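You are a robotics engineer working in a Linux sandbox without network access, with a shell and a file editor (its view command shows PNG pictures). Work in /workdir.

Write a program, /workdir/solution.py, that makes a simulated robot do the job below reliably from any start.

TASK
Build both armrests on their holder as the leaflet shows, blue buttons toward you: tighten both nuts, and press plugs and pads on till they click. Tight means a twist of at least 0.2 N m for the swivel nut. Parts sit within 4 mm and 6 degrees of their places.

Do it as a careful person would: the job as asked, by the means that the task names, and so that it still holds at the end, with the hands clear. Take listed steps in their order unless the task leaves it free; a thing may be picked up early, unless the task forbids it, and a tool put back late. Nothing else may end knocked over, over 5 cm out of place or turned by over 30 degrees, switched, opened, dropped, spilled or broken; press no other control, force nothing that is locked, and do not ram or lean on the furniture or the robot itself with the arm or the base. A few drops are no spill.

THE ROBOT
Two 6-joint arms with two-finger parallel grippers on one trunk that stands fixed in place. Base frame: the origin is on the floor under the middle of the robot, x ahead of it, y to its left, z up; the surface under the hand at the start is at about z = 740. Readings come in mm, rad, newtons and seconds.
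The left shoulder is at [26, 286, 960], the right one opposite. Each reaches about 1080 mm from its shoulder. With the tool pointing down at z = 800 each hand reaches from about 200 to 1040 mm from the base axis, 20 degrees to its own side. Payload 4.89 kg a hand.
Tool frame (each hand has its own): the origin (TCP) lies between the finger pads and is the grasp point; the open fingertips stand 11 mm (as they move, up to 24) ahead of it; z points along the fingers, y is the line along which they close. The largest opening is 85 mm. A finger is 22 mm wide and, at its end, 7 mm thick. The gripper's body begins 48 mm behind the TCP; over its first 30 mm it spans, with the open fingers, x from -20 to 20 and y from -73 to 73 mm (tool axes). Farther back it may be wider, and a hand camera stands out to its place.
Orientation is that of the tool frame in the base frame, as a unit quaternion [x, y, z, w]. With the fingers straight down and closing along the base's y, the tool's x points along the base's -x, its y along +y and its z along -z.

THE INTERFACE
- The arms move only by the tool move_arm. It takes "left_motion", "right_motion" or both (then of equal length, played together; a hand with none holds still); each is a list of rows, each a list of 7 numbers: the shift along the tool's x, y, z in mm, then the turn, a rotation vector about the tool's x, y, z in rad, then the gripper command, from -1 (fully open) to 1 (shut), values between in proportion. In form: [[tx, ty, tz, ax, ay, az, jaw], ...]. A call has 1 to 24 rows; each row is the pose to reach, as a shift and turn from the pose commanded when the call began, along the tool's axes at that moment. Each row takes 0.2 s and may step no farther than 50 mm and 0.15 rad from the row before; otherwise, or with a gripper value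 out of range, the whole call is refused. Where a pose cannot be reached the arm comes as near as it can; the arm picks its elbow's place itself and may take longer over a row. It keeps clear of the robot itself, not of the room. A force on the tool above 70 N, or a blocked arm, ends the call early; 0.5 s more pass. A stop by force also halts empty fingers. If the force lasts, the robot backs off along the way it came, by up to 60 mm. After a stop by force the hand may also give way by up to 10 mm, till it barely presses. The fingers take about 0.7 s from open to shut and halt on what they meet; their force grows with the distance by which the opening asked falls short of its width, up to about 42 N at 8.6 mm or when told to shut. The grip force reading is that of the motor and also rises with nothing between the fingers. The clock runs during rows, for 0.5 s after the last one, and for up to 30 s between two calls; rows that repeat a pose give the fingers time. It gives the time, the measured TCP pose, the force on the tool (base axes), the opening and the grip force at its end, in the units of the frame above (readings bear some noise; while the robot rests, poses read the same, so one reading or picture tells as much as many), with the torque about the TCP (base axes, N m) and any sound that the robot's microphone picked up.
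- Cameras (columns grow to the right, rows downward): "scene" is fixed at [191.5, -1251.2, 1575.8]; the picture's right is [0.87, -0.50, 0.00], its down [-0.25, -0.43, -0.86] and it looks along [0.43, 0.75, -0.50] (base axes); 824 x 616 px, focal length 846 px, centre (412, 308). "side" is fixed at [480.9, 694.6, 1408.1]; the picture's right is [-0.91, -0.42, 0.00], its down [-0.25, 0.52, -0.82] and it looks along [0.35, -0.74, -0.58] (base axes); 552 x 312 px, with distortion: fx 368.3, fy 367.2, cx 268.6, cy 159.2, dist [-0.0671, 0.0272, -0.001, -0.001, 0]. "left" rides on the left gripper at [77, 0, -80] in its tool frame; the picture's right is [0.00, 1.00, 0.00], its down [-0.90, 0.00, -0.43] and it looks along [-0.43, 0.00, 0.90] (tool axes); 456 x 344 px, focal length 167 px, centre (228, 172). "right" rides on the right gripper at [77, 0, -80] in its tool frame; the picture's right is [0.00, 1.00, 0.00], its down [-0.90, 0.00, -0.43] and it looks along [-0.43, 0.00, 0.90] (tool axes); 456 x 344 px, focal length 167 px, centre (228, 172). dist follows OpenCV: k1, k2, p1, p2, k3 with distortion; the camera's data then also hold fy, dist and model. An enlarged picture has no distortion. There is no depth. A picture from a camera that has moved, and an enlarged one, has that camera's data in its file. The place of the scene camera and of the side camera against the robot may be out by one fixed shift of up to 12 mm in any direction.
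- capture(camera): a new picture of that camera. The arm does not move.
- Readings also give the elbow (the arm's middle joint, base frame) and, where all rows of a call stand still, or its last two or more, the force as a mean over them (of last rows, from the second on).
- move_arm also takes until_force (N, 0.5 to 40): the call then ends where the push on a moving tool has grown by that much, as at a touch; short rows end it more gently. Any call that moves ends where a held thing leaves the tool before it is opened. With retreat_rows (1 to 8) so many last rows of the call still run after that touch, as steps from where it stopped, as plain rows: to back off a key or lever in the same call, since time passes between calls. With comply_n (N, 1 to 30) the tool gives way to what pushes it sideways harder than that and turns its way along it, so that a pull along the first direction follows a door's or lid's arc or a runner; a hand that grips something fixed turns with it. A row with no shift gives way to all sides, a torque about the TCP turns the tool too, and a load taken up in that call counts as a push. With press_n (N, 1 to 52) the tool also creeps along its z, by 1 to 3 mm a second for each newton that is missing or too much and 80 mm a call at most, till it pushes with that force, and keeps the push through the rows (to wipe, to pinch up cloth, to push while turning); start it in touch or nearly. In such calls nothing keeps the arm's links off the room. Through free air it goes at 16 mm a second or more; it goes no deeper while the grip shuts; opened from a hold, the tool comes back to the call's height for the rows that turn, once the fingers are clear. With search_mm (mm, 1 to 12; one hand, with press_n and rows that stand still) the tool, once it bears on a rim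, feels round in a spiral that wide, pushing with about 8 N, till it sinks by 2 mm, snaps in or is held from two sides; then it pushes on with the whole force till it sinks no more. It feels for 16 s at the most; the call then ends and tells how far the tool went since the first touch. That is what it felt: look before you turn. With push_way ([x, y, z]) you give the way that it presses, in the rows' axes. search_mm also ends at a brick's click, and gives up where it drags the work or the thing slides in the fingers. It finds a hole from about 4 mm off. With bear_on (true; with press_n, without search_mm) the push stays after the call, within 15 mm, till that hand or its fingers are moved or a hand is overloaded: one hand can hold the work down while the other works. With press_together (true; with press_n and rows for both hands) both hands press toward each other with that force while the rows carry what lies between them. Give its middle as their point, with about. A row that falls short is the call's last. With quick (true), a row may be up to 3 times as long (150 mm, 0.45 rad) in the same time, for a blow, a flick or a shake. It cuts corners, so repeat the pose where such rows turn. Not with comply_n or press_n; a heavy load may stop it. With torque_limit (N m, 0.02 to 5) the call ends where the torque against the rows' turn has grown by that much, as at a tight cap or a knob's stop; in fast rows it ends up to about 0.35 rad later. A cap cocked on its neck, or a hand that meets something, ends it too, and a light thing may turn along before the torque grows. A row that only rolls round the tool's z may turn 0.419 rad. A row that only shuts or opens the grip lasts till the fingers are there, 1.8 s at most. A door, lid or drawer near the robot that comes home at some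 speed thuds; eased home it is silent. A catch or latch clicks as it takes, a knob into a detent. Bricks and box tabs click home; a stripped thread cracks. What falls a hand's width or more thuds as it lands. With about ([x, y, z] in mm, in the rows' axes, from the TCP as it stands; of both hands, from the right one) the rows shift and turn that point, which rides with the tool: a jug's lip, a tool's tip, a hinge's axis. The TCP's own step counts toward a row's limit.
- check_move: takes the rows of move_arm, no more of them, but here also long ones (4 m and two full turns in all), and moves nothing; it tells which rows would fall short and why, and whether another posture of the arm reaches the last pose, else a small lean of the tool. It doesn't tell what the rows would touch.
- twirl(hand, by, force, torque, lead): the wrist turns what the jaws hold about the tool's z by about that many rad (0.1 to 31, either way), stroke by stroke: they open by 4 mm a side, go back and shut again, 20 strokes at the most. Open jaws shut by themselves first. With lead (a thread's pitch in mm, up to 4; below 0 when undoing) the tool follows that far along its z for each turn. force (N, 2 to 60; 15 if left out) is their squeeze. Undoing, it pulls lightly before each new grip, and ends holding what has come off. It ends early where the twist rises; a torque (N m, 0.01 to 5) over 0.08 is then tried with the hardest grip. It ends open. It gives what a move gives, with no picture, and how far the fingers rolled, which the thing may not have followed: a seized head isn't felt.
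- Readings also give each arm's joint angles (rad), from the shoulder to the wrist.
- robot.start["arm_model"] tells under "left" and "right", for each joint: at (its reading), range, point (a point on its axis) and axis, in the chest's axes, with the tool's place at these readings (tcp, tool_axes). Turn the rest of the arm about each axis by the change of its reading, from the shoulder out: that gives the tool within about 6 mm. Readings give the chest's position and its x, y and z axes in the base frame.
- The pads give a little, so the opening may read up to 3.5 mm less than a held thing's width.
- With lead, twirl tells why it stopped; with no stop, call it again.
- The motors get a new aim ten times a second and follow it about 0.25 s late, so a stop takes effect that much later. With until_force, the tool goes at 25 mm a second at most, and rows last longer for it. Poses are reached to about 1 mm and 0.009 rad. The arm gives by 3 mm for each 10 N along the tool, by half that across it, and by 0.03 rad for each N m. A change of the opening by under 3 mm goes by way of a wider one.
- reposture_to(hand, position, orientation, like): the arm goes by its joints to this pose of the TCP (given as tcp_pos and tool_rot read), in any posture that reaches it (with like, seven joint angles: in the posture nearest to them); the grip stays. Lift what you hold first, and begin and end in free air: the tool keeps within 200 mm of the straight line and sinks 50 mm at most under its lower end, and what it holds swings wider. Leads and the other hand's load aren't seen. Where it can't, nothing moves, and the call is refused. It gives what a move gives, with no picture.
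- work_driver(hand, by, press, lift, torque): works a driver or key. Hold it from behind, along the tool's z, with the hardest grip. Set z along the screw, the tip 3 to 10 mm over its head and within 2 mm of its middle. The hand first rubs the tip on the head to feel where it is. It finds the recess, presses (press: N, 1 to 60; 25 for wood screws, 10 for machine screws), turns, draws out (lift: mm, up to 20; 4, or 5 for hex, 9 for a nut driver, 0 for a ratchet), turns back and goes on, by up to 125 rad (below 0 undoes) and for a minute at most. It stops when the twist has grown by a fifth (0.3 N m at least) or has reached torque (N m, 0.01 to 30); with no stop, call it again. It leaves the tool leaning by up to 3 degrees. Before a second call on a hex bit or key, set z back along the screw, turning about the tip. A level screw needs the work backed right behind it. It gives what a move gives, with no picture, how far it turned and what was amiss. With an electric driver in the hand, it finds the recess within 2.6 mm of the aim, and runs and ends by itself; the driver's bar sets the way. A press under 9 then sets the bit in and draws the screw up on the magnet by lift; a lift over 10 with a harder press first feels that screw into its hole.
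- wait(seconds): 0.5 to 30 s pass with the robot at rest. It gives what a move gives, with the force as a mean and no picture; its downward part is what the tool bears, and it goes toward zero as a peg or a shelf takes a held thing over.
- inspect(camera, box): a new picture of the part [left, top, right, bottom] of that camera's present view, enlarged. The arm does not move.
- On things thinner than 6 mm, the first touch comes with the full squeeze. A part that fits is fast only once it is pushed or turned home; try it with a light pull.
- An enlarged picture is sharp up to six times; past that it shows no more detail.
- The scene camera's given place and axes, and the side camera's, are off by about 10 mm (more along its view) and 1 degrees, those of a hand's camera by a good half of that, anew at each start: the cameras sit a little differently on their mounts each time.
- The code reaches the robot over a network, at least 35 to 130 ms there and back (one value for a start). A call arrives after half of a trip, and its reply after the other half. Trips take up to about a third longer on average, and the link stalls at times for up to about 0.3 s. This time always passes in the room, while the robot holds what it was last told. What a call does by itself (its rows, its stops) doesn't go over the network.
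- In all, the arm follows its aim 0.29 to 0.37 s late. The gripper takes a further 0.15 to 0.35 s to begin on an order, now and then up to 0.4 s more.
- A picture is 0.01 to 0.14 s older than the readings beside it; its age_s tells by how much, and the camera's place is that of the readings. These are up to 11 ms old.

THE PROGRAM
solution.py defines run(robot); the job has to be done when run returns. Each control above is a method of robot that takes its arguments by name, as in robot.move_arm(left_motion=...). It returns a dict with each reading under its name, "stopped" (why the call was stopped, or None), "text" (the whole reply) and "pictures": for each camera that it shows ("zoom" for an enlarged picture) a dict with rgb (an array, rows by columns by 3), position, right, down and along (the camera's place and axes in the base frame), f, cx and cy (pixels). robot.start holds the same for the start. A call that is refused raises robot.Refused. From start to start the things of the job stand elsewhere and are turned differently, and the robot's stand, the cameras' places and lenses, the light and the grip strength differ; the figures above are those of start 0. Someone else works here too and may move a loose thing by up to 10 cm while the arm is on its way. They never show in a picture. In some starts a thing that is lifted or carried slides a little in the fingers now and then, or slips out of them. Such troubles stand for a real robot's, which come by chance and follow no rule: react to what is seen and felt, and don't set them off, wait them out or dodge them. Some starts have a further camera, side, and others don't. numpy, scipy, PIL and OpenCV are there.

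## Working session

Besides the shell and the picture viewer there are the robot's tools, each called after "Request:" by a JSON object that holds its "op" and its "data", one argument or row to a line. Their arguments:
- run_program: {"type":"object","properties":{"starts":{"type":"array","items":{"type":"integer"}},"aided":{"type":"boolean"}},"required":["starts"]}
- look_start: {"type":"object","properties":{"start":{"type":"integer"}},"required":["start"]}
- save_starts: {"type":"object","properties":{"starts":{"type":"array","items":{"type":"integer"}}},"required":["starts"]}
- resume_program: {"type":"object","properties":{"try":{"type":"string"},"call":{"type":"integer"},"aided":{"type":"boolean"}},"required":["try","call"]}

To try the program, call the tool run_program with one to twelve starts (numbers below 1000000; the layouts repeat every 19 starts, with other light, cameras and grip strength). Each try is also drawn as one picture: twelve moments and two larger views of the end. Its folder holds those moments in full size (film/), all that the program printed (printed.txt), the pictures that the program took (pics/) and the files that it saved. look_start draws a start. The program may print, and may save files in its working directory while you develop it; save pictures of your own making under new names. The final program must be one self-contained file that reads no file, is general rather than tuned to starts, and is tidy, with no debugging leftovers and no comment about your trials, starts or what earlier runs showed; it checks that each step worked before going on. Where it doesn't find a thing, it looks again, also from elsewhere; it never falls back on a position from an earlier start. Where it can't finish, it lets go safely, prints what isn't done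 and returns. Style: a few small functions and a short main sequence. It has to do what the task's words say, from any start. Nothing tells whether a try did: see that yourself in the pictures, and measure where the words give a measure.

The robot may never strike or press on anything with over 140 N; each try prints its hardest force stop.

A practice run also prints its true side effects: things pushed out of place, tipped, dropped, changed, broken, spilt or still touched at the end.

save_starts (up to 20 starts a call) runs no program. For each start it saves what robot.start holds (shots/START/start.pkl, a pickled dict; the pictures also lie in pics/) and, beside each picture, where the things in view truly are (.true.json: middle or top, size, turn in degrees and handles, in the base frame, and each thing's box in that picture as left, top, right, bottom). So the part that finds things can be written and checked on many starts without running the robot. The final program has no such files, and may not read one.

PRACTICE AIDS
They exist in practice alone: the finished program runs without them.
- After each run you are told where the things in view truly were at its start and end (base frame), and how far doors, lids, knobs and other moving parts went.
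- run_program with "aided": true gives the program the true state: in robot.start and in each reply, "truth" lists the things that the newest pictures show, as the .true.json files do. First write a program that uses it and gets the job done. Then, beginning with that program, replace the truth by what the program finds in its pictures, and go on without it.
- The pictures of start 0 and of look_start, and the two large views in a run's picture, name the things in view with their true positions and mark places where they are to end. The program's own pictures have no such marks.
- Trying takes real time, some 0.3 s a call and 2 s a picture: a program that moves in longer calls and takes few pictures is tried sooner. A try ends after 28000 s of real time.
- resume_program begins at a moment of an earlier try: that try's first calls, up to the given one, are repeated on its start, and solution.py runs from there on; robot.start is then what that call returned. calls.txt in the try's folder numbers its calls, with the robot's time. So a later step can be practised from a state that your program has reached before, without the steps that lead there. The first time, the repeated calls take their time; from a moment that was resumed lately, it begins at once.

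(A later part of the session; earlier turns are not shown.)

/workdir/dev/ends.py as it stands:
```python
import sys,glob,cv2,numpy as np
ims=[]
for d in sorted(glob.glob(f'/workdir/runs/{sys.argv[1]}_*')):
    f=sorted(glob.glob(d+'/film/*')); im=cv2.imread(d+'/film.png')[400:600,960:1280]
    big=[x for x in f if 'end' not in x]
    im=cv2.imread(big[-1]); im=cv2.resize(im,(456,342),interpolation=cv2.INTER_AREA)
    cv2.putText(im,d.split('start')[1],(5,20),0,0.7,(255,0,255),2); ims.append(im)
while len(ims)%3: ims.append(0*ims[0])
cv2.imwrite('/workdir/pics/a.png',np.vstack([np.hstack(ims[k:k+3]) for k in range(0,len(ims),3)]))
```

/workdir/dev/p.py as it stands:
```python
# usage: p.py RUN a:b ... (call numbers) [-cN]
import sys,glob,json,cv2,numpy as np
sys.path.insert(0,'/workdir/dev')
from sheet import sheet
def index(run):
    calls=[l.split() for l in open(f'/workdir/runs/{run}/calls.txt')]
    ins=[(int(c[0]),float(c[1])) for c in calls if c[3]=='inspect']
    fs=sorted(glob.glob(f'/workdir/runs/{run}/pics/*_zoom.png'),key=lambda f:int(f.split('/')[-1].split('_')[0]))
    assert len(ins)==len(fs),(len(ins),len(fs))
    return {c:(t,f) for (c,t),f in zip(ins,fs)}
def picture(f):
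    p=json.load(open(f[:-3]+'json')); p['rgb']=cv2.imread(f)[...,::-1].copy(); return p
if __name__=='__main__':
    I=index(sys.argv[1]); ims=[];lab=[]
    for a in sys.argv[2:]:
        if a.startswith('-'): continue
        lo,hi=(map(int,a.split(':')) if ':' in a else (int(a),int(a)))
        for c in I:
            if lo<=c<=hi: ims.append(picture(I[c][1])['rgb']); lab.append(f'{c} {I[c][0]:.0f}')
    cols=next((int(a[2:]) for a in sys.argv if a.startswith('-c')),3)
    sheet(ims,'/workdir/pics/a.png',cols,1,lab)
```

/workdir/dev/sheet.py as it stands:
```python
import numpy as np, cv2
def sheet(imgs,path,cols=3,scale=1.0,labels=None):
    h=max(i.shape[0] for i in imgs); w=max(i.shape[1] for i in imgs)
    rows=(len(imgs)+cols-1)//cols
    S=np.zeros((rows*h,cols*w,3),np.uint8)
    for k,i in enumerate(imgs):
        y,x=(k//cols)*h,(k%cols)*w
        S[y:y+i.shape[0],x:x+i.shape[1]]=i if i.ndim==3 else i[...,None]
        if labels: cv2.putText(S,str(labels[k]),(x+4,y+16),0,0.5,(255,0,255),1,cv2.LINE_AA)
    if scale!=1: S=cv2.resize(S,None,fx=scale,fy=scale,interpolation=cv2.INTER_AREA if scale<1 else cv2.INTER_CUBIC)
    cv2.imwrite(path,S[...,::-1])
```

View /workdir/pics/a.png

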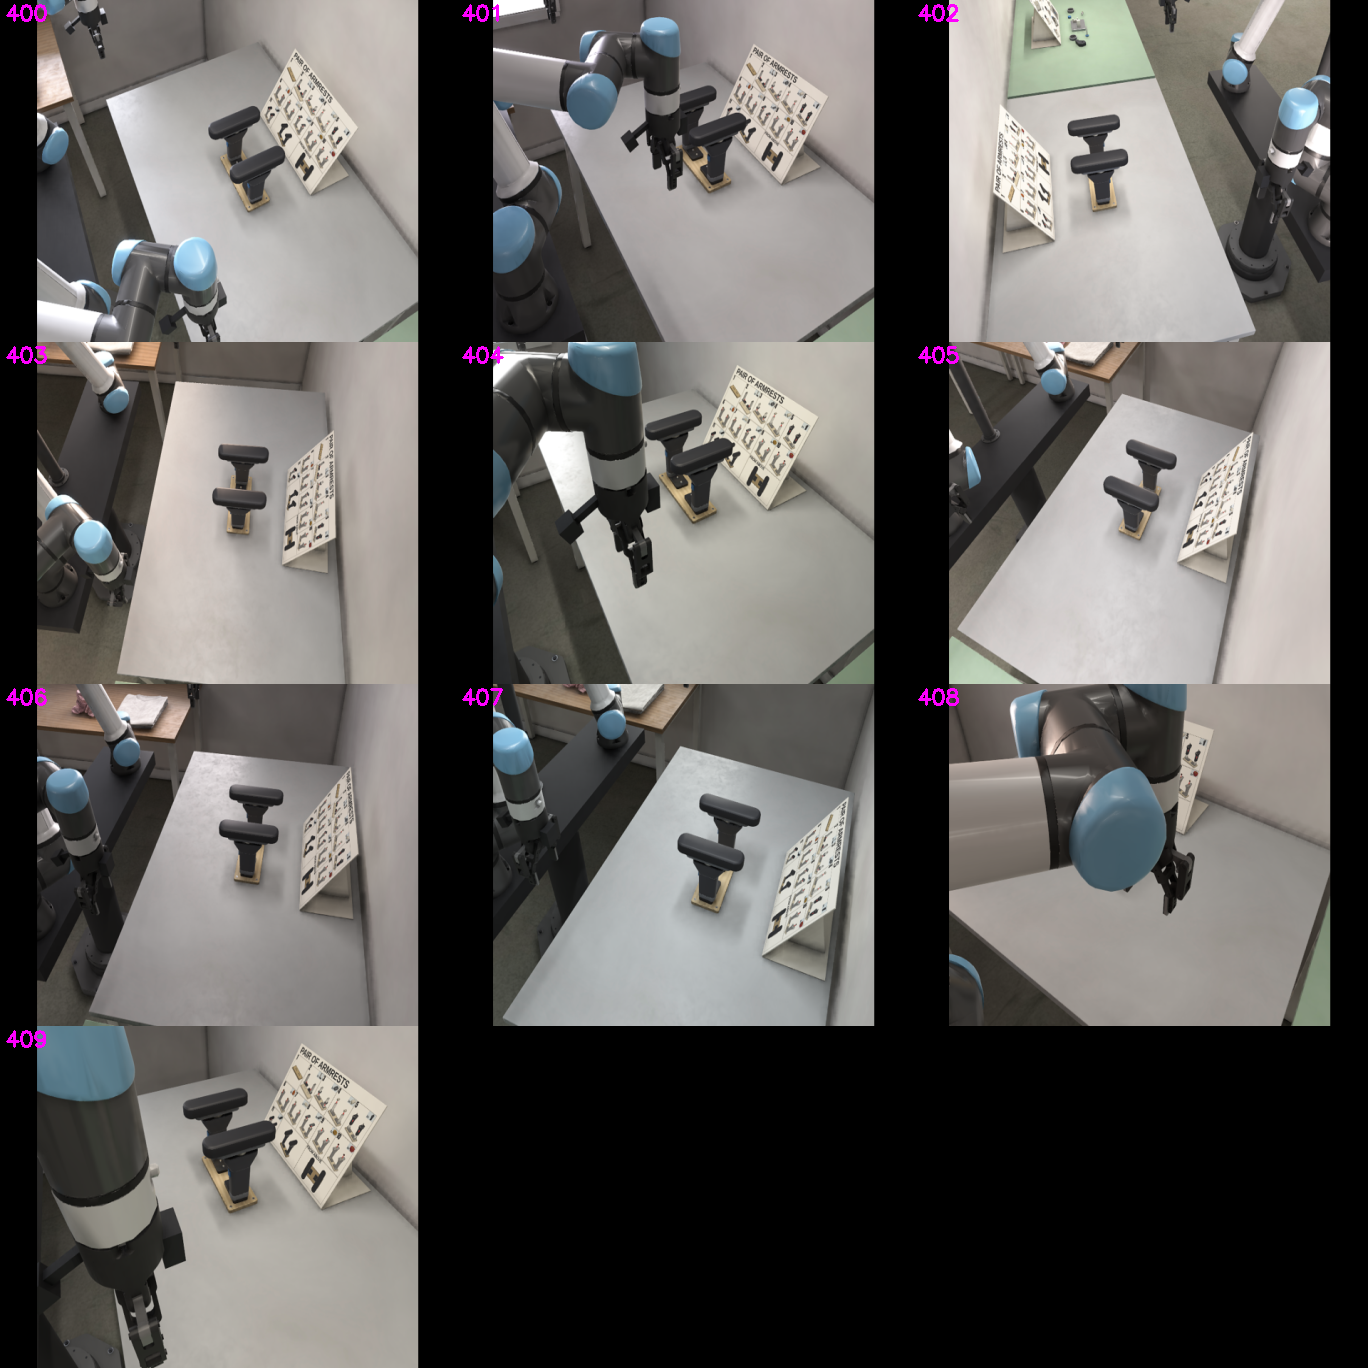

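View /workdir/runs/030_start404/film.png

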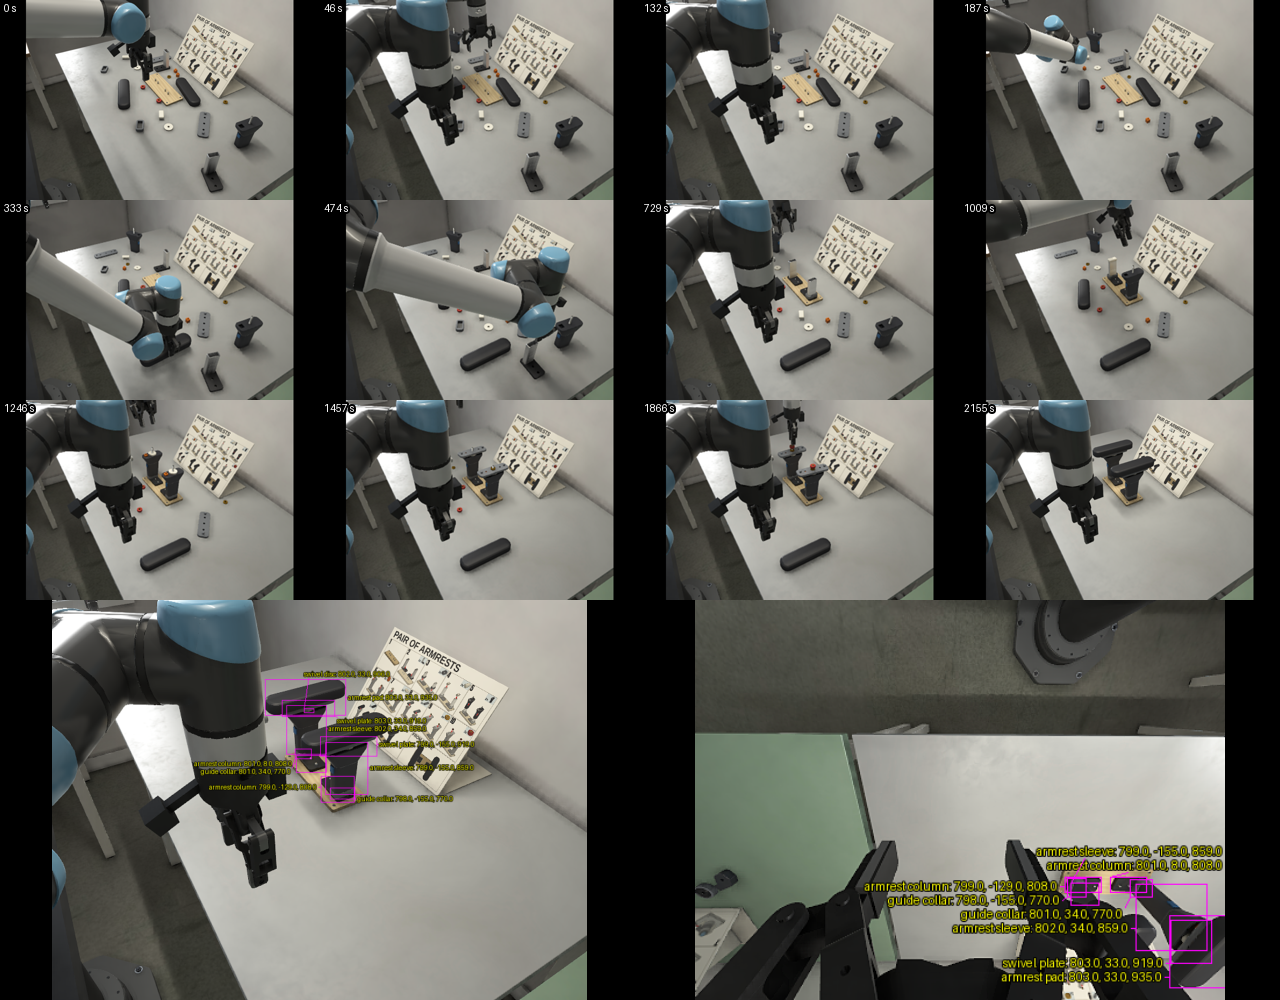

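```bash
cd /workdir; python dev/p.py 030_start408 505:560 -c4; cmp final.py solution.py && echo same; cp final.py /tmp/final030.py
```

```text
same
```

View /workdir/pics/a.png

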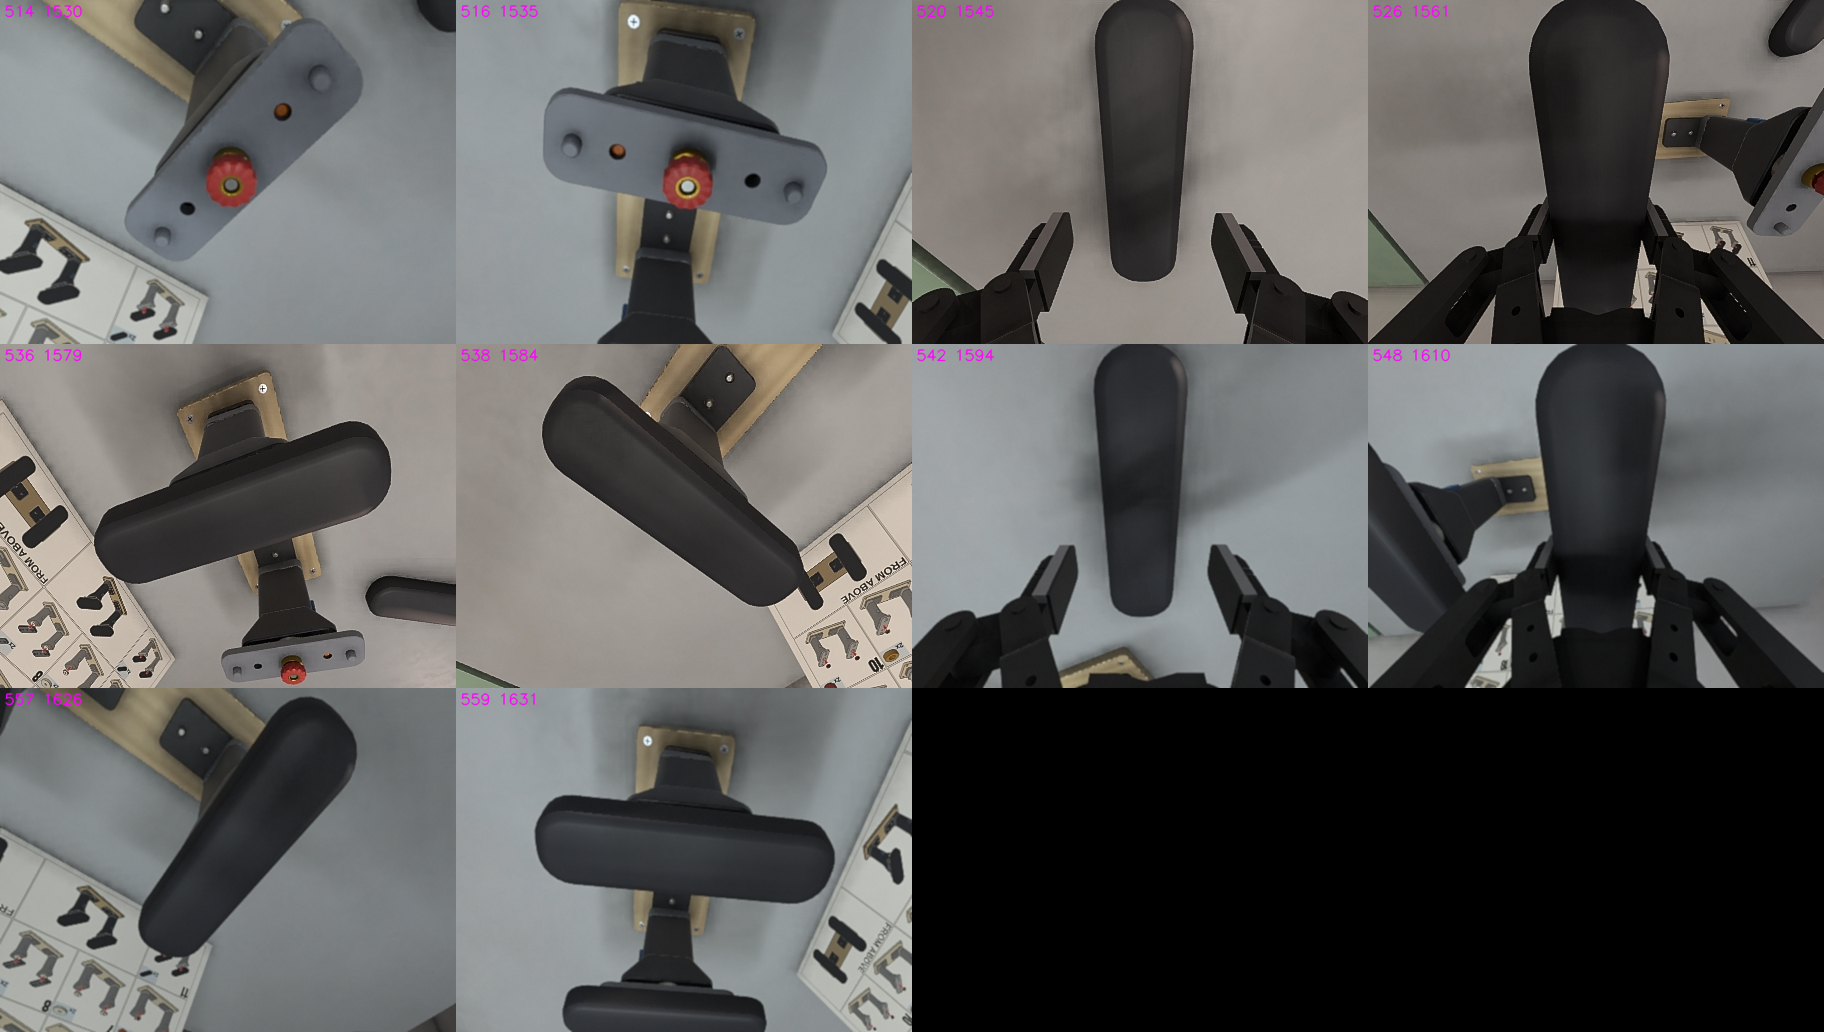

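Request:
{"op": "run_program", "data": {
  "starts": [410,411,412,413,414,415,416,417,418,419]
}}

```text
start 410: the program ran to its end; ended at 1897 s after 728 calls; force stops 0; side effects: none; picture: runs/031_start410/film.png
truly, at the start (base frame, mm): armrest column middle [829.0, 323.0, 796.0], turned 21.0 degrees; guide collar middle [999.0, 361.0, 748.0], turned 172.0 degrees; armrest sleeve middle [1139.0, 291.0, 821.0], turned 2.0 degrees; swivel latch middle [922.0, -126.0, 753.0], turned -21.0 degrees; swivel disc middle [643.0, 144.0, 744.0], turned -60.0 degrees; swivel plate middle [982.0, 241.0, 749.0], turned -83.0 degrees; brass spacer middle [761.0, 156.0, 744.0], turned -168.0 degrees; armrest column middle [937.0, -368.0, 796.0], turned -112.0 degrees; guide collar middle [573.0, -279.0, 748.0], turned -78.0 degrees; armrest sleeve middle [1033.0, -438.0, 821.0], turned 20.0 degrees; swivel latch middle [662.0, -112.0, 753.0], turned 105.0 degrees; swivel disc middle [653.0, -412.0, 744.0], turned 57.0 degrees; swivel plate middle [640.0, -492.0, 749.0], turned 84.0 degrees; brass spacer middle [766.0, -129.0, 744.0], turned 89.0 degrees; glide plug middle [928.0, 440.0, 750.0], turned 73.0 degrees; swivel nut middle [712.0, -35.0, 747.0], turned -81.0 degrees
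truly, at the end (base frame, mm): armrest column middle [851.0, 8.0, 808.0], turned 88.0 degrees; guide collar middle [852.0, 34.0, 770.0], turned 87.0 degrees; armrest sleeve middle [852.0, 34.0, 859.0], turned -90.0 degrees; swivel latch middle [812.0, -155.0, 903.0], turned -1.0 degrees; swivel disc middle [852.0, 34.0, 906.0], turned -82.0 degrees; swivel plate middle [852.0, 34.0, 919.0], turned -90.0 degrees; brass spacer middle [852.0, 34.0, 924.0], turned -174.0 degrees; armrest column middle [849.0, -129.0, 808.0], turned -92.0 degrees; guide collar middle [848.0, -155.0, 770.0], turned -93.0 degrees; armrest sleeve middle [849.0, -155.0, 859.0], turned -91.0 degrees; swivel latch middle [815.0, 34.0, 903.0], turned 180.0 degrees; swivel disc middle [849.0, -155.0, 906.0], turned 91.0 degrees; swivel plate middle [849.0, -155.0, 919.0], turned 90.0 degrees; brass spacer middle [849.0, -155.0, 924.0], turned 83.0 degrees; glide plug middle [852.0, 34.0, 866.0], turned 88.0 degrees; swivel nut middle [852.0, 34.0, 935.0], turned -92.0 degrees
Looking again: the collar is not in the fingers.
Looking again: the hand met something over the sleeve.
Looking again: the disc is not in the fingers.
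Looking again: the spacer is not in the fingers.

start 411: the program ran to its end; ended at 1735 s after 674 calls; force stops 0; side effects: none; picture: runs/031_start411/film.png
truly, at the start (base frame, mm): armrest column middle [938.0, 496.0, 796.0], turned -62.0 degrees; guide collar middle [947.0, -26.0, 748.0], turned 111.0 degrees; armrest sleeve middle [932.0, 372.0, 821.0], turned -178.0 degrees; swivel latch middle [780.0, 61.0, 753.0], turned 143.0 degrees; swivel disc middle [798.0, 450.0, 744.0], turned 170.0 degrees; swivel plate middle [953.0, 239.0, 749.0], turned -90.0 degrees; brass spacer middle [678.0, 395.0, 744.0], turned 130.0 degrees; armrest column middle [951.0, -118.0, 796.0], turned -42.0 degrees; guide collar middle [710.0, 29.0, 748.0], turned 8.0 degrees; armrest sleeve middle [1031.0, -431.0, 821.0], turned 43.0 degrees; swivel latch middle [846.0, -454.0, 753.0], turned -142.0 degrees; swivel disc middle [763.0, -508.0, 744.0], turned 122.0 degrees; swivel plate middle [902.0, -250.0, 749.0], turned -98.0 degrees; brass spacer middle [1020.0, -309.0, 744.0], turned 117.0 degrees; glide plug middle [866.0, 323.0, 750.0], turned 40.0 degrees; swivel nut middle [602.0, 168.0, 747.0], turned 32.0 degrees
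truly, at the end (base frame, mm): armrest column middle [851.0, 58.0, 808.0], turned 88.0 degrees; guide collar middle [849.0, -105.0, 770.0], turned 87.0 degrees; armrest sleeve middle [852.0, 85.0, 859.0], turned -90.0 degrees; swivel latch middle [815.0, 85.0, 903.0], turned -180.0 degrees; swivel disc middle [852.0, 85.0, 906.0], turned 150.0 degrees; swivel plate middle [852.0, 85.0, 919.0], turned -91.0 degrees; brass spacer middle [852.0, 85.0, 924.0], turned 112.0 degrees; armrest column middle [849.0, -78.0, 808.0], turned -92.0 degrees; guide collar middle [852.0, 84.0, 770.0], turned 87.0 degrees; armrest sleeve middle [849.0, -105.0, 859.0], turned -89.0 degrees; swivel disc middle [849.0, -104.0, 906.0], turned 147.0 degrees; swivel plate middle [849.0, -105.0, 919.0], turned -90.0 degrees; brass spacer middle [849.0, -104.0, 924.0], turned 112.0 degrees; glide plug middle [852.0, 85.0, 866.0], turned -91.0 degrees; swivel nut middle [852.0, 85.0, 935.0], turned -2.0 degrees; armrest pad middle [849.0, -105.0, 935.0], turned 90.0 degrees
Looking again: the pad is not in the fingers.
Looking again: the plate is not in the fingers.
Looking again: the spacer is not in the fingers.

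start 412: the program ran to its end; ended at 1696 s after 600 calls; force stops 0; side effects: none; picture: runs/031_start412/film.png
truly, at the start (base frame, mm): armrest column middle [853.0, 316.0, 796.0], turned -42.0 degrees; guide collar middle [662.0, -15.0, 748.0], turned 135.0 degrees; armrest sleeve middle [989.0, 349.0, 821.0], turned 174.0 degrees; swivel latch middle [673.0, 361.0, 753.0], turned -143.0 degrees; swivel disc middle [889.0, 500.0, 744.0], turned -33.0 degrees; swivel plate middle [925.0, 29.0, 749.0], turned -38.0 degrees; brass spacer middle [737.0, -71.0, 744.0], turned 180.0 degrees; armrest column middle [1080.0, -350.0, 796.0], turned -123.0 degrees; guide collar middle [812.0, -444.0, 748.0], turned 67.0 degrees; armrest sleeve middle [810.0, -363.0, 821.0], turned 93.0 degrees; swivel latch middle [714.0, -180.0, 753.0], turned -99.0 degrees; swivel disc middle [540.0, -161.0, 744.0], turned -84.0 degrees; swivel plate middle [874.0, -283.0, 749.0], turned -88.0 degrees; brass spacer middle [925.0, -124.0, 744.0], turned -93.0 degrees; glide plug middle [733.0, 309.0, 750.0], turned -101.0 degrees; swivel nut middle [718.0, 115.0, 747.0], turned -7.0 degrees
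truly, at the end (base frame, mm): armrest column middle [801.0, 58.0, 808.0], turned 88.0 degrees; guide collar middle [802.0, 84.0, 770.0], turned 87.0 degrees; armrest sleeve middle [803.0, 84.0, 859.0], turned -90.0 degrees; swivel latch middle [765.0, 84.0, 903.0], turned 180.0 degrees; swivel disc middle [802.0, 84.0, 906.0], turned -55.0 degrees; swivel plate middle [803.0, 84.0, 919.0], turned -90.0 degrees; brass spacer middle [802.0, 85.0, 924.0], turned -157.0 degrees; armrest column middle [799.0, -79.0, 808.0], turned -92.0 degrees; guide collar middle [799.0, -106.0, 770.0], turned 89.0 degrees; armrest sleeve middle [799.0, -106.0, 859.0], turned -91.0 degrees; swivel latch middle [762.0, -106.0, 903.0], turned 179.0 degrees; swivel disc middle [799.0, -107.0, 906.0], turned -75.0 degrees; swivel plate middle [799.0, -107.0, 919.0], turned -90.0 degrees; brass spacer middle [799.0, -107.0, 924.0], turned -174.0 degrees; glide plug middle [802.0, 84.0, 866.0], turned -92.0 degrees; swivel nut middle [803.0, 84.0, 935.0], turned -70.0 degrees

start 413: the program ran to its end; ended at 1688 s after 615 calls; force stops 0; side effects: none; picture: runs/031_start413/film.png
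truly, at the start (base frame, mm): armrest column middle [861.0, 414.0, 796.0], turned 118.0 degrees; guide collar middle [600.0, 77.0, 748.0], turned -48.0 degrees; armrest sleeve middle [999.0, 431.0, 821.0], turned -64.0 degrees; swivel latch middle [747.0, -212.0, 753.0], turned 90.0 degrees; swivel disc middle [607.0, 350.0, 744.0], turned -134.0 degrees; swivel plate middle [905.0, 311.0, 749.0], turned 85.0 degrees; brass spacer middle [861.0, -2.0, 744.0], turned 121.0 degrees; armrest column middle [582.0, -295.0, 796.0], turned -10.0 degrees; guide collar middle [803.0, -121.0, 748.0], turned 147.0 degrees; armrest sleeve middle [1105.0, -337.0, 821.0], turned 97.0 degrees; swivel latch middle [889.0, -309.0, 753.0], turned -117.0 degrees; swivel disc middle [666.0, -144.0, 744.0], turned -48.0 degrees; swivel plate middle [916.0, -221.0, 749.0], turned -95.0 degrees; brass spacer middle [539.0, -95.0, 744.0], turned 28.0 degrees; glide plug middle [875.0, 124.0, 750.0], turned 40.0 degrees; swivel nut middle [570.0, 219.0, 747.0], turned 29.0 degrees
truly, at the end (base frame, mm): armrest column middle [801.0, 108.0, 808.0], turned 88.0 degrees; guide collar middle [802.0, 134.0, 770.0], turned -92.0 degrees; armrest sleeve middle [802.0, 134.0, 859.0], turned -90.0 degrees; swivel latch middle [766.0, 134.0, 903.0], turned 90.0 degrees; swivel disc middle [802.0, 133.0, 906.0], turned 176.0 degrees; swivel plate middle [803.0, 133.0, 919.0], turned 90.0 degrees; brass spacer middle [803.0, 133.0, 924.0], turned 68.0 degrees; armrest column middle [799.0, -28.0, 808.0], turned -92.0 degrees; guide collar middle [798.0, -55.0, 770.0], turned 87.0 degrees; armrest sleeve middle [798.0, -55.0, 859.0], turned -90.0 degrees; swivel latch middle [762.0, -55.0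, 903.0], turned -89.0 degrees; swivel disc middle [799.0, -55.0, 906.0], turned -43.0 degrees; swivel plate middle [799.0, -55.0, 919.0], turned -90.0 degrees; brass spacer middle [799.0, -54.0, 924.0], turned 7.0 degrees; glide plug middle [802.0, 134.0, 866.0], turned 88.0 degrees; swivel nut middle [802.0, 134.0, 935.0], turned -45.0 degrees
Looking again: the plate is not in the fingers.

start 414: the program ran to its end; ended at 1786 s after 639 calls; force stops 0; side effects: none; picture: runs/031_start414/film.png
truly, at the start (base frame, mm): armrest column middle [780.0, 421.0, 796.0], turned 15.0 degrees; guide collar middle [758.0, 197.0, 748.0], turned 71.0 degrees; armrest sleeve middle [1025.0, 361.0, 821.0], turned 171.0 degrees; swivel latch middle [970.0, 46.0, 753.0], turned 131.0 degrees; swivel disc middle [743.0, 88.0, 744.0], turned 130.0 degrees; swivel plate middle [898.0, 231.0, 749.0], turned 66.0 degrees; brass spacer middle [651.0, -99.0, 744.0], turned 162.0 degrees; armrest column middle [1023.0, -387.0, 796.0], turned 74.0 degrees; guide collar middle [862.0, -418.0, 748.0], turned 3.0 degrees; armrest sleeve middle [599.0, -413.0, 821.0], turned 30.0 degrees; swivel latch middle [716.0, -143.0, 753.0], turned 127.0 degrees; swivel disc middle [799.0, -433.0, 744.0], turned -26.0 degrees; swivel plate middle [521.0, -146.0, 749.0], turned 48.0 degrees; brass spacer middle [919.0, -59.0, 744.0], turned 35.0 degrees; glide plug middle [936.0, 328.0, 750.0], turned 86.0 degrees; swivel nut middle [641.0, 5.0, 747.0], turned 163.0 degrees
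truly, at the end (base frame, mm): armrest column middle [801.0, 8.0, 808.0], turned 88.0 degrees; guide collar middle [802.0, 35.0, 770.0], turned 87.0 degrees; armrest sleeve middle [802.0, 35.0, 859.0], turned -92.0 degrees; swivel latch middle [765.0, 35.0, 903.0], turned 178.0 degrees; swivel disc middle [802.0, 34.0, 906.0], turned 169.0 degrees; swivel plate middle [802.0, 35.0, 919.0], turned 89.0 degrees; brass spacer middle [799.0, -155.0, 924.0], turned 156.0 degrees; armrest column middle [799.0, -128.0, 808.0], turned -92.0 degrees; guide collar middle [798.0, -154.0, 770.0], turned 87.0 degrees; armrest sleeve middle [799.0, -155.0, 859.0], turned -90.0 degrees; swivel latch middle [762.0, -155.0, 903.0], turned 90.0 degrees; swivel disc middle [799.0, -155.0, 906.0], turned -17.0 degrees; swivel plate middle [799.0, -155.0, 919.0], turned 90.0 degrees; brass spacer middle [802.0, 35.0, 924.0], turned 57.0 degrees; glide plug middle [802.0, 35.0, 866.0], turned 87.0 degrees; swivel nut middle [802.0, 35.0, 935.0], turned 145.0 degrees
Looking again: the latch is not in the fingers.
Looking again: the plate is not in the fingers.

start 415: the program ran to its end; ended at 1646 s after 608 calls; force stops 0; side effects: none; picture: runs/031_start415/film.png
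truly, at the start (base frame, mm): armrest column middle [1024.0, 216.0, 796.0], turned -98.0 degrees; guide collar middle [905.0, 476.0, 748.0], turned -90.0 degrees; armrest sleeve middle [680.0, 366.0, 821.0], turned 166.0 degrees; swivel latch middle [592.0, 31.0, 753.0], turned 64.0 degrees; swivel disc middle [780.0, 336.0, 744.0], turned 77.0 degrees; swivel plate middle [839.0, 220.0, 749.0], turned -110.0 degrees; brass spacer middle [725.0, -137.0, 744.0], turned 145.0 degrees; armrest column middle [1058.0, -504.0, 796.0], turned -132.0 degrees; guide collar middle [657.0, -61.0, 748.0], turned 35.0 degrees; armrest sleeve middle [922.0, -467.0, 821.0], turned -4.0 degrees; swivel latch middle [665.0, -329.0, 753.0], turned 134.0 degrees; swivel disc middle [656.0, -428.0, 744.0], turned 71.0 degrees; swivel plate middle [877.0, -65.0, 749.0], turned -2.0 degrees; brass spacer middle [1021.0, -360.0, 744.0], turned -79.0 degrees; glide plug middle [976.0, 310.0, 750.0], turned -134.0 degrees; swivel nut middle [612.0, 268.0, 747.0], turned 93.0 degrees
truly, at the end (base frame, mm): armrest column middle [801.0, 8.0, 808.0], turned 88.0 degrees; guide collar middle [802.0, 34.0, 770.0], turned -93.0 degrees; armrest sleeve middle [803.0, 34.0, 859.0], turned -90.0 degrees; swivel latch middle [765.0, 34.0, 903.0], turned 90.0 degrees; swivel disc middle [803.0, 34.0, 906.0], turned 56.0 degrees; swivel plate middle [803.0, 34.0, 919.0], turned -90.0 degrees; brass spacer middle [803.0, 34.0, 924.0], turned 173.0 degrees; armrest column middle [799.0, -129.0, 808.0], turned -92.0 degrees; guide collar middle [798.0, -155.0, 770.0], turned 87.0 degrees; armrest sleeve middle [799.0, -156.0, 859.0], turned -91.0 degrees; swivel disc middle [799.0, -155.0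, 906.0], turned 82.0 degrees; swivel plate middle [799.0, -156.0, 919.0], turned 89.0 degrees; brass spacer middle [799.0, -156.0, 924.0], turned -100.0 degrees; glide plug middle [802.0, 34.0, 866.0], turned -92.0 degrees; swivel nut middle [803.0, 34.0, 935.0], turned 25.0 degrees; armrest pad middle [803.0, 34.0, 935.0], turned 89.0 degrees
Looking again: the column is not in the fingers.

start 416: the program ran to its end; ended at 1861 s after 739 calls; force stops 0; side effects: none; picture: runs/031_start416/film.png
truly, at the start (base frame, mm): armrest column middle [697.0, 280.0, 796.0], turned -156.0 degrees; guide collar middle [909.0, -86.0, 748.0], turned 134.0 degrees; armrest sleeve middle [1027.0, 257.0, 821.0], turned -22.0 degrees; swivel latch middle [681.0, -172.0, 753.0], turned 147.0 degrees; swivel disc middle [676.0, 406.0, 744.0], turned -37.0 degrees; swivel plate middle [868.0, 245.0, 749.0], turned -126.0 degrees; brass spacer middle [569.0, -62.0, 744.0], turned -26.0 degrees; armrest column middle [1017.0, -369.0, 796.0], turned 100.0 degrees; guide collar middle [891.0, -178.0, 748.0], turned -120.0 degrees; armrest sleeve middle [810.0, -542.0, 821.0], turned 92.0 degrees; swivel latch middle [840.0, -51.0, 753.0], turned -176.0 degrees; swivel disc middle [544.0, -157.0, 744.0], turned 129.0 degrees; swivel plate middle [897.0, -392.0, 749.0], turned 15.0 degrees; brass spacer middle [681.0, -86.0, 744.0], turned 29.0 degrees; glide plug middle [566.0, 137.0, 750.0], turned 158.0 degrees; swivel nut middle [649.0, 112.0, 747.0], turned -159.0 degrees
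truly, at the end (base frame, mm): armrest column middle [751.0, 8.0, 808.0], turned 88.0 degrees; guide collar middle [752.0, 34.0, 770.0], turned 88.0 degrees; armrest sleeve middle [752.0, 35.0, 859.0], turned -90.0 degrees; swivel latch middle [711.0, -155.0, 903.0], turned -92.0 degrees; swivel disc middle [752.0, 34.0, 906.0], turned -62.0 degrees; swivel plate middle [752.0, 35.0, 919.0], turned -91.0 degrees; brass spacer middle [752.0, 35.0, 924.0], turned 14.0 degrees; armrest column middle [749.0, -129.0, 808.0], turned -92.0 degrees; guide collar middle [748.0, -156.0, 770.0], turned -93.0 degrees; armrest sleeve middle [748.0, -156.0, 859.0], turned -92.0 degrees; swivel latch middle [715.0, 35.0, 903.0], turned -91.0 degrees; swivel disc middle [747.0, -155.0, 906.0], turned 136.0 degrees; swivel plate middle [747.0, -155.0, 919.0], turned 90.0 degrees; brass spacer middle [747.0, -155.0, 924.0], turned 22.0 degrees; glide plug middle [752.0, 35.0, 866.0], turned 88.0 degrees; swivel nut middle [752.0, 35.0, 935.0], turned 180.0 degrees
Looking again: the sleeve is not in the fingers.
Looking again: the latch is not in the fingers.
Looking again: the pad is not in the fingers.

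start 417: the program ran to its end; ended at 1676 s after 620 calls; force stops 0; side effects: none; picture: runs/031_start417/film.png
truly, at the start (base frame, mm): armrest column middle [994.0, 156.0, 796.0], turned 96.0 degrees; guide collar middle [469.0, -34.0, 748.0], turned -71.0 degrees; armrest sleeve middle [876.0, 314.0, 821.0], turned -29.0 degrees; swivel latch middle [864.0, -247.0, 753.0], turned 153.0 degrees; swivel disc middle [698.0, 234.0, 744.0], turned 120.0 degrees; swivel plate middle [794.0, 129.0, 749.0], turned -113.0 degrees; brass spacer middle [569.0, 239.0, 744.0], turned -43.0 degrees; armrest column middle [1095.0, -453.0, 796.0], turned 168.0 degrees; guide collar middle [657.0, -562.0, 748.0], turned 49.0 degrees; armrest sleeve middle [949.0, -546.0, 821.0], turned -84.0 degrees; swivel latch middle [521.0, -425.0, 753.0], turned 47.0 degrees; swivel disc middle [598.0, -306.0, 744.0], turned -153.0 degrees; swivel plate middle [839.0, -427.0, 749.0], turned -93.0 degrees; brass spacer middle [662.0, -231.0, 744.0], turned -157.0 degrees; glide plug middle [631.0, 202.0, 750.0], turned 5.0 degrees; swivel nut middle [893.0, -40.0, 747.0], turned 131.0 degrees
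truly, at the end (base frame, mm): armrest column middle [751.0, -92.0, 808.0], turned 88.0 degrees; guide collar middle [752.0, -66.0, 770.0], turned -93.0 degrees; armrest sleeve middle [752.0, -66.0, 859.0], turned -90.0 degrees; swivel latch middle [716.0, -65.0, 903.0], turned 90.0 degrees; swivel disc middle [753.0, -65.0, 906.0], turned 99.0 degrees; swivel plate middle [752.0, -65.0, 919.0], turned -90.0 degrees; brass spacer middle [753.0, -65.0, 924.0], turned -55.0 degrees; armrest column middle [749.0, -229.0, 808.0], turned -92.0 degrees; guide collar middle [748.0, -255.0, 770.0], turned 87.0 degrees; armrest sleeve middle [749.0, -256.0, 859.0], turned -89.0 degrees; swivel latch middle [711.0, -256.0, 903.0], turned 91.0 degrees; swivel disc middle [748.0, -256.0, 906.0], turned -160.0 degrees; swivel plate middle [748.0, -257.0, 919.0], turned -90.0 degrees; brass spacer middle [748.0, -256.0, 924.0], turned -127.0 degrees; glide plug middle [752.0, -66.0, 866.0], turned -91.0 degrees; swivel nut middle [752.0, -66.0, 935.0], turned 88.0 degrees

start 418: the program ran to its end; ended at 1769 s after 661 calls; force stops 0; side effects: none; picture: runs/031_start418/film.png
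truly, at the start (base frame, mm): armrest column middle [1041.0, 284.0, 796.0], turned 158.0 degrees; guide collar middle [864.0, 236.0, 748.0], turned 62.0 degrees; armrest sleeve middle [854.0, 348.0, 821.0], turned 2.0 degrees; swivel latch middle [719.0, 41.0, 753.0], turned 51.0 degrees; swivel disc middle [661.0, -25.0, 744.0], turned 126.0 degrees; swivel plate middle [948.0, 107.0, 749.0], turned -91.0 degrees; brass spacer middle [710.0, 232.0, 744.0], turned -167.0 degrees; armrest column middle [1006.0, -613.0, 796.0], turned 54.0 degrees; guide collar middle [745.0, -409.0, 748.0], turned 68.0 degrees; armrest sleeve middle [856.0, -696.0, 821.0], turned 54.0 degrees; swivel latch middle [929.0, -498.0, 753.0], turned 110.0 degrees; swivel disc middle [839.0, -464.0, 744.0], turned -144.0 degrees; swivel plate middle [895.0, -370.0, 749.0], turned 103.0 degrees; brass spacer middle [682.0, -309.0, 744.0], turned 3.0 degrees; glide plug middle [630.0, 202.0, 750.0], turned -161.0 degrees; swivel nut middle [772.0, 282.0, 747.0], turned -164.0 degrees
truly, at the end (base frame, mm): armrest column middle [801.0, -92.0, 808.0], turned 88.0 degrees; guide collar middle [801.0, -65.0, 770.0], turned -93.0 degrees; armrest sleeve middle [802.0, -65.0, 859.0], turned -90.0 degrees; swivel latch middle [764.0, -65.0, 903.0], turned 1.0 degrees; swivel disc middle [802.0, -66.0, 906.0], turned 134.0 degrees; swivel plate middle [801.0, -66.0, 919.0], turned -91.0 degrees; brass spacer middle [802.0, -66.0, 924.0], turned 171.0 degrees; armrest column middle [799.0, -228.0, 808.0], turned -92.0 degrees; guide collar middle [798.0, -254.0, 770.0], turned 88.0 degrees; armrest sleeve middle [799.0, -255.0, 859.0], turned -90.0 degrees; swivel latch middle [761.0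, -255.0, 903.0], turned 91.0 degrees; swivel disc middle [799.0, -254.0, 906.0], turned -151.0 degrees; swivel plate middle [798.0, -255.0, 919.0], turned 89.0 degrees; brass spacer middle [798.0, -255.0, 924.0], turned -18.0 degrees; glide plug middle [802.0, -65.0, 866.0], turned -92.0 degrees; swivel nut middle [802.0, -65.0, 935.0], turned 143.0 degrees
Looking again: the plate is not in the fingers.
Looking again: the pad is not in the fingers.

start 419: the program ran to its end; ended at 1512 s after 542 calls; force stops 0; side effects: none; picture: runs/031_start419/film.png
truly, at the start (base frame, mm): armrest column middle [1027.0, 386.0, 796.0], turned -153.0 degrees; guide collar middle [562.0, 174.0, 748.0], turned 72.0 degrees; armrest sleeve middle [852.0, 440.0, 821.0], turned -114.0 degrees; swivel latch middle [712.0, -3.0, 753.0], turned -62.0 degrees; swivel disc middle [657.0, 398.0, 744.0], turned -33.0 degrees; swivel plate middle [793.0, 285.0, 749.0], turned -97.0 degrees; brass spacer middle [596.0, 319.0, 744.0], turned -69.0 degrees; armrest column middle [939.0, -45.0, 796.0], turned -73.0 degrees; guide collar middle [616.0, -328.0, 748.0], turned 17.0 degrees; armrest sleeve middle [957.0, -419.0, 821.0], turned 53.0 degrees; swivel latch middle [830.0, -497.0, 753.0], turned 135.0 degrees; swivel disc middle [838.0, -394.0, 744.0], turned 65.0 degrees; swivel plate middle [942.0, -290.0, 749.0], turned -68.0 degrees; brass spacer middle [675.0, -222.0, 744.0], turned 114.0 degrees; glide plug middle [632.0, -17.0, 750.0], turned 109.0 degrees; swivel nut middle [920.0, 342.0, 747.0], turned 22.0 degrees
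truly, at the end (base frame, mm): armrest column middle [801.0, 58.0, 808.0], turned 88.0 degrees; guide collar middle [802.0, 84.0, 770.0], turned 86.0 degrees; armrest sleeve middle [802.0, 84.0, 859.0], turned -89.0 degrees; swivel latch middle [766.0, 84.0, 903.0], turned -89.0 degrees; swivel disc middle [802.0, 84.0, 906.0], turned -54.0 degrees; swivel plate middle [802.0, 84.0, 919.0], turned -90.0 degrees; brass spacer middle [802.0, 84.0, 924.0], turned -66.0 degrees; armrest column middle [799.0, -78.0, 808.0], turned -92.0 degrees; guide collar middle [799.0, -104.0, 770.0], turned 88.0 degrees; armrest sleeve middle [799.0, -105.0, 859.0], turned -91.0 degrees; swivel latch middle [761.0, -105.0, 903.0], turned 179.0 degrees; swivel disc middle [799.0, -105.0, 906.0], turned 74.0 degrees; swivel plate middle [799.0, -105.0, 919.0], turned -91.0 degrees; brass spacer middle [799.0, -105.0, 924.0], turned 111.0 degrees; glide plug middle [802.0, 84.0, 866.0], turned 89.0 degrees; swivel nut middle [802.0, 84.0, 935.0], turned -12.0 degrees
```

```bash
cd /workdir; export OMP_NUM_THREADS=1 OPENBLAS_NUM_THREADS=1; python dev/ends.py 031; cp pics/a.png pics/ends031.png; cat > /tmp/q.py <<'E'
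import sys,glob,cv2; sys.path.insert(0,'/workdir/dev')
from sheet import sheet
ims=[];lab=[]
for d in sorted(glob.glob('/workdir/runs/03[01]_*')):
    f=sorted(glob.glob(d+'/pics/*_zoom.png'),key=lambda f:int(f.split('/')[-1].split('_')[0]))[-1]
    ims.append(cv2.resize(cv2.imread(f)[...,::-1],(320,241),interpolation=cv2.INTER_AREA)); lab.append(d[-3:])
sheet(ims,'/workdir/pics/last.png',5,1,lab)
E
python /tmp/q.py; for r in 030 031; do cat runs/${r}_*/printed.txt | sed 's/the [a-z]* is not in the fingers/slip/' | sort | uniq -c; grep -l "in the fingers" runs/${r}_*/printed.txt | wc -l; done; cmp solution.py runs/031_start419/solution.py && cmp solution.py runs/030_start400/solution.py && echo same; grep -n -i "open(\|pickle\|truth\|print(\|debug\|trial" solution.py; grep -n "#" solution.py | grep -v -- "-----" | cut -c1-170
```

```text
     10 Looking again: slip.
4
     15 Looking again: slip.
      1 Looking again: the hand met something over the sleeve.
7
same
1493:            print(f"Looking again: {setback}.")
1507:        print(f"Stopped: {setback}. Not done:", ", ".join(f"{bench.arms[side].name} {name}" for name, side in steps))
22:TROUBLES = Setback, ValueError, cv2.error  # the last two come of a picture in which there is nothing to fit
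158:    turns: int      # how many turns about its upright axis leave it looking the same
159:    tint: tuple     # lightness, redness and yellowness against the table
160:    base: str       # the part that it is lined up with
161:    height: float   # of its underside over the table, once in place
162:    entry: float    # how far it sinks from the first touch
163:    pinches: tuple  # x and z of the point pinched, turn of the closing line, width, depth of the fingertips
164:    falls: tuple    # pitch and roll of the ways in which it may lie besides upright
165:    drop: float = 0.0   # how far over its place the fingers have to let it go
166:    ahead: float = 0.0  # its place along x, from the armrest's axis
167:    play: float = 4.5   # how far over or under its place it may be seen, and half as far again to the side
557:WORKTOP = np.array([[-403, -643], [400, 643]])  # round the holder
869:SOCKETED = "latch", "plug"  # these go into hollows that the shapes leave out
```

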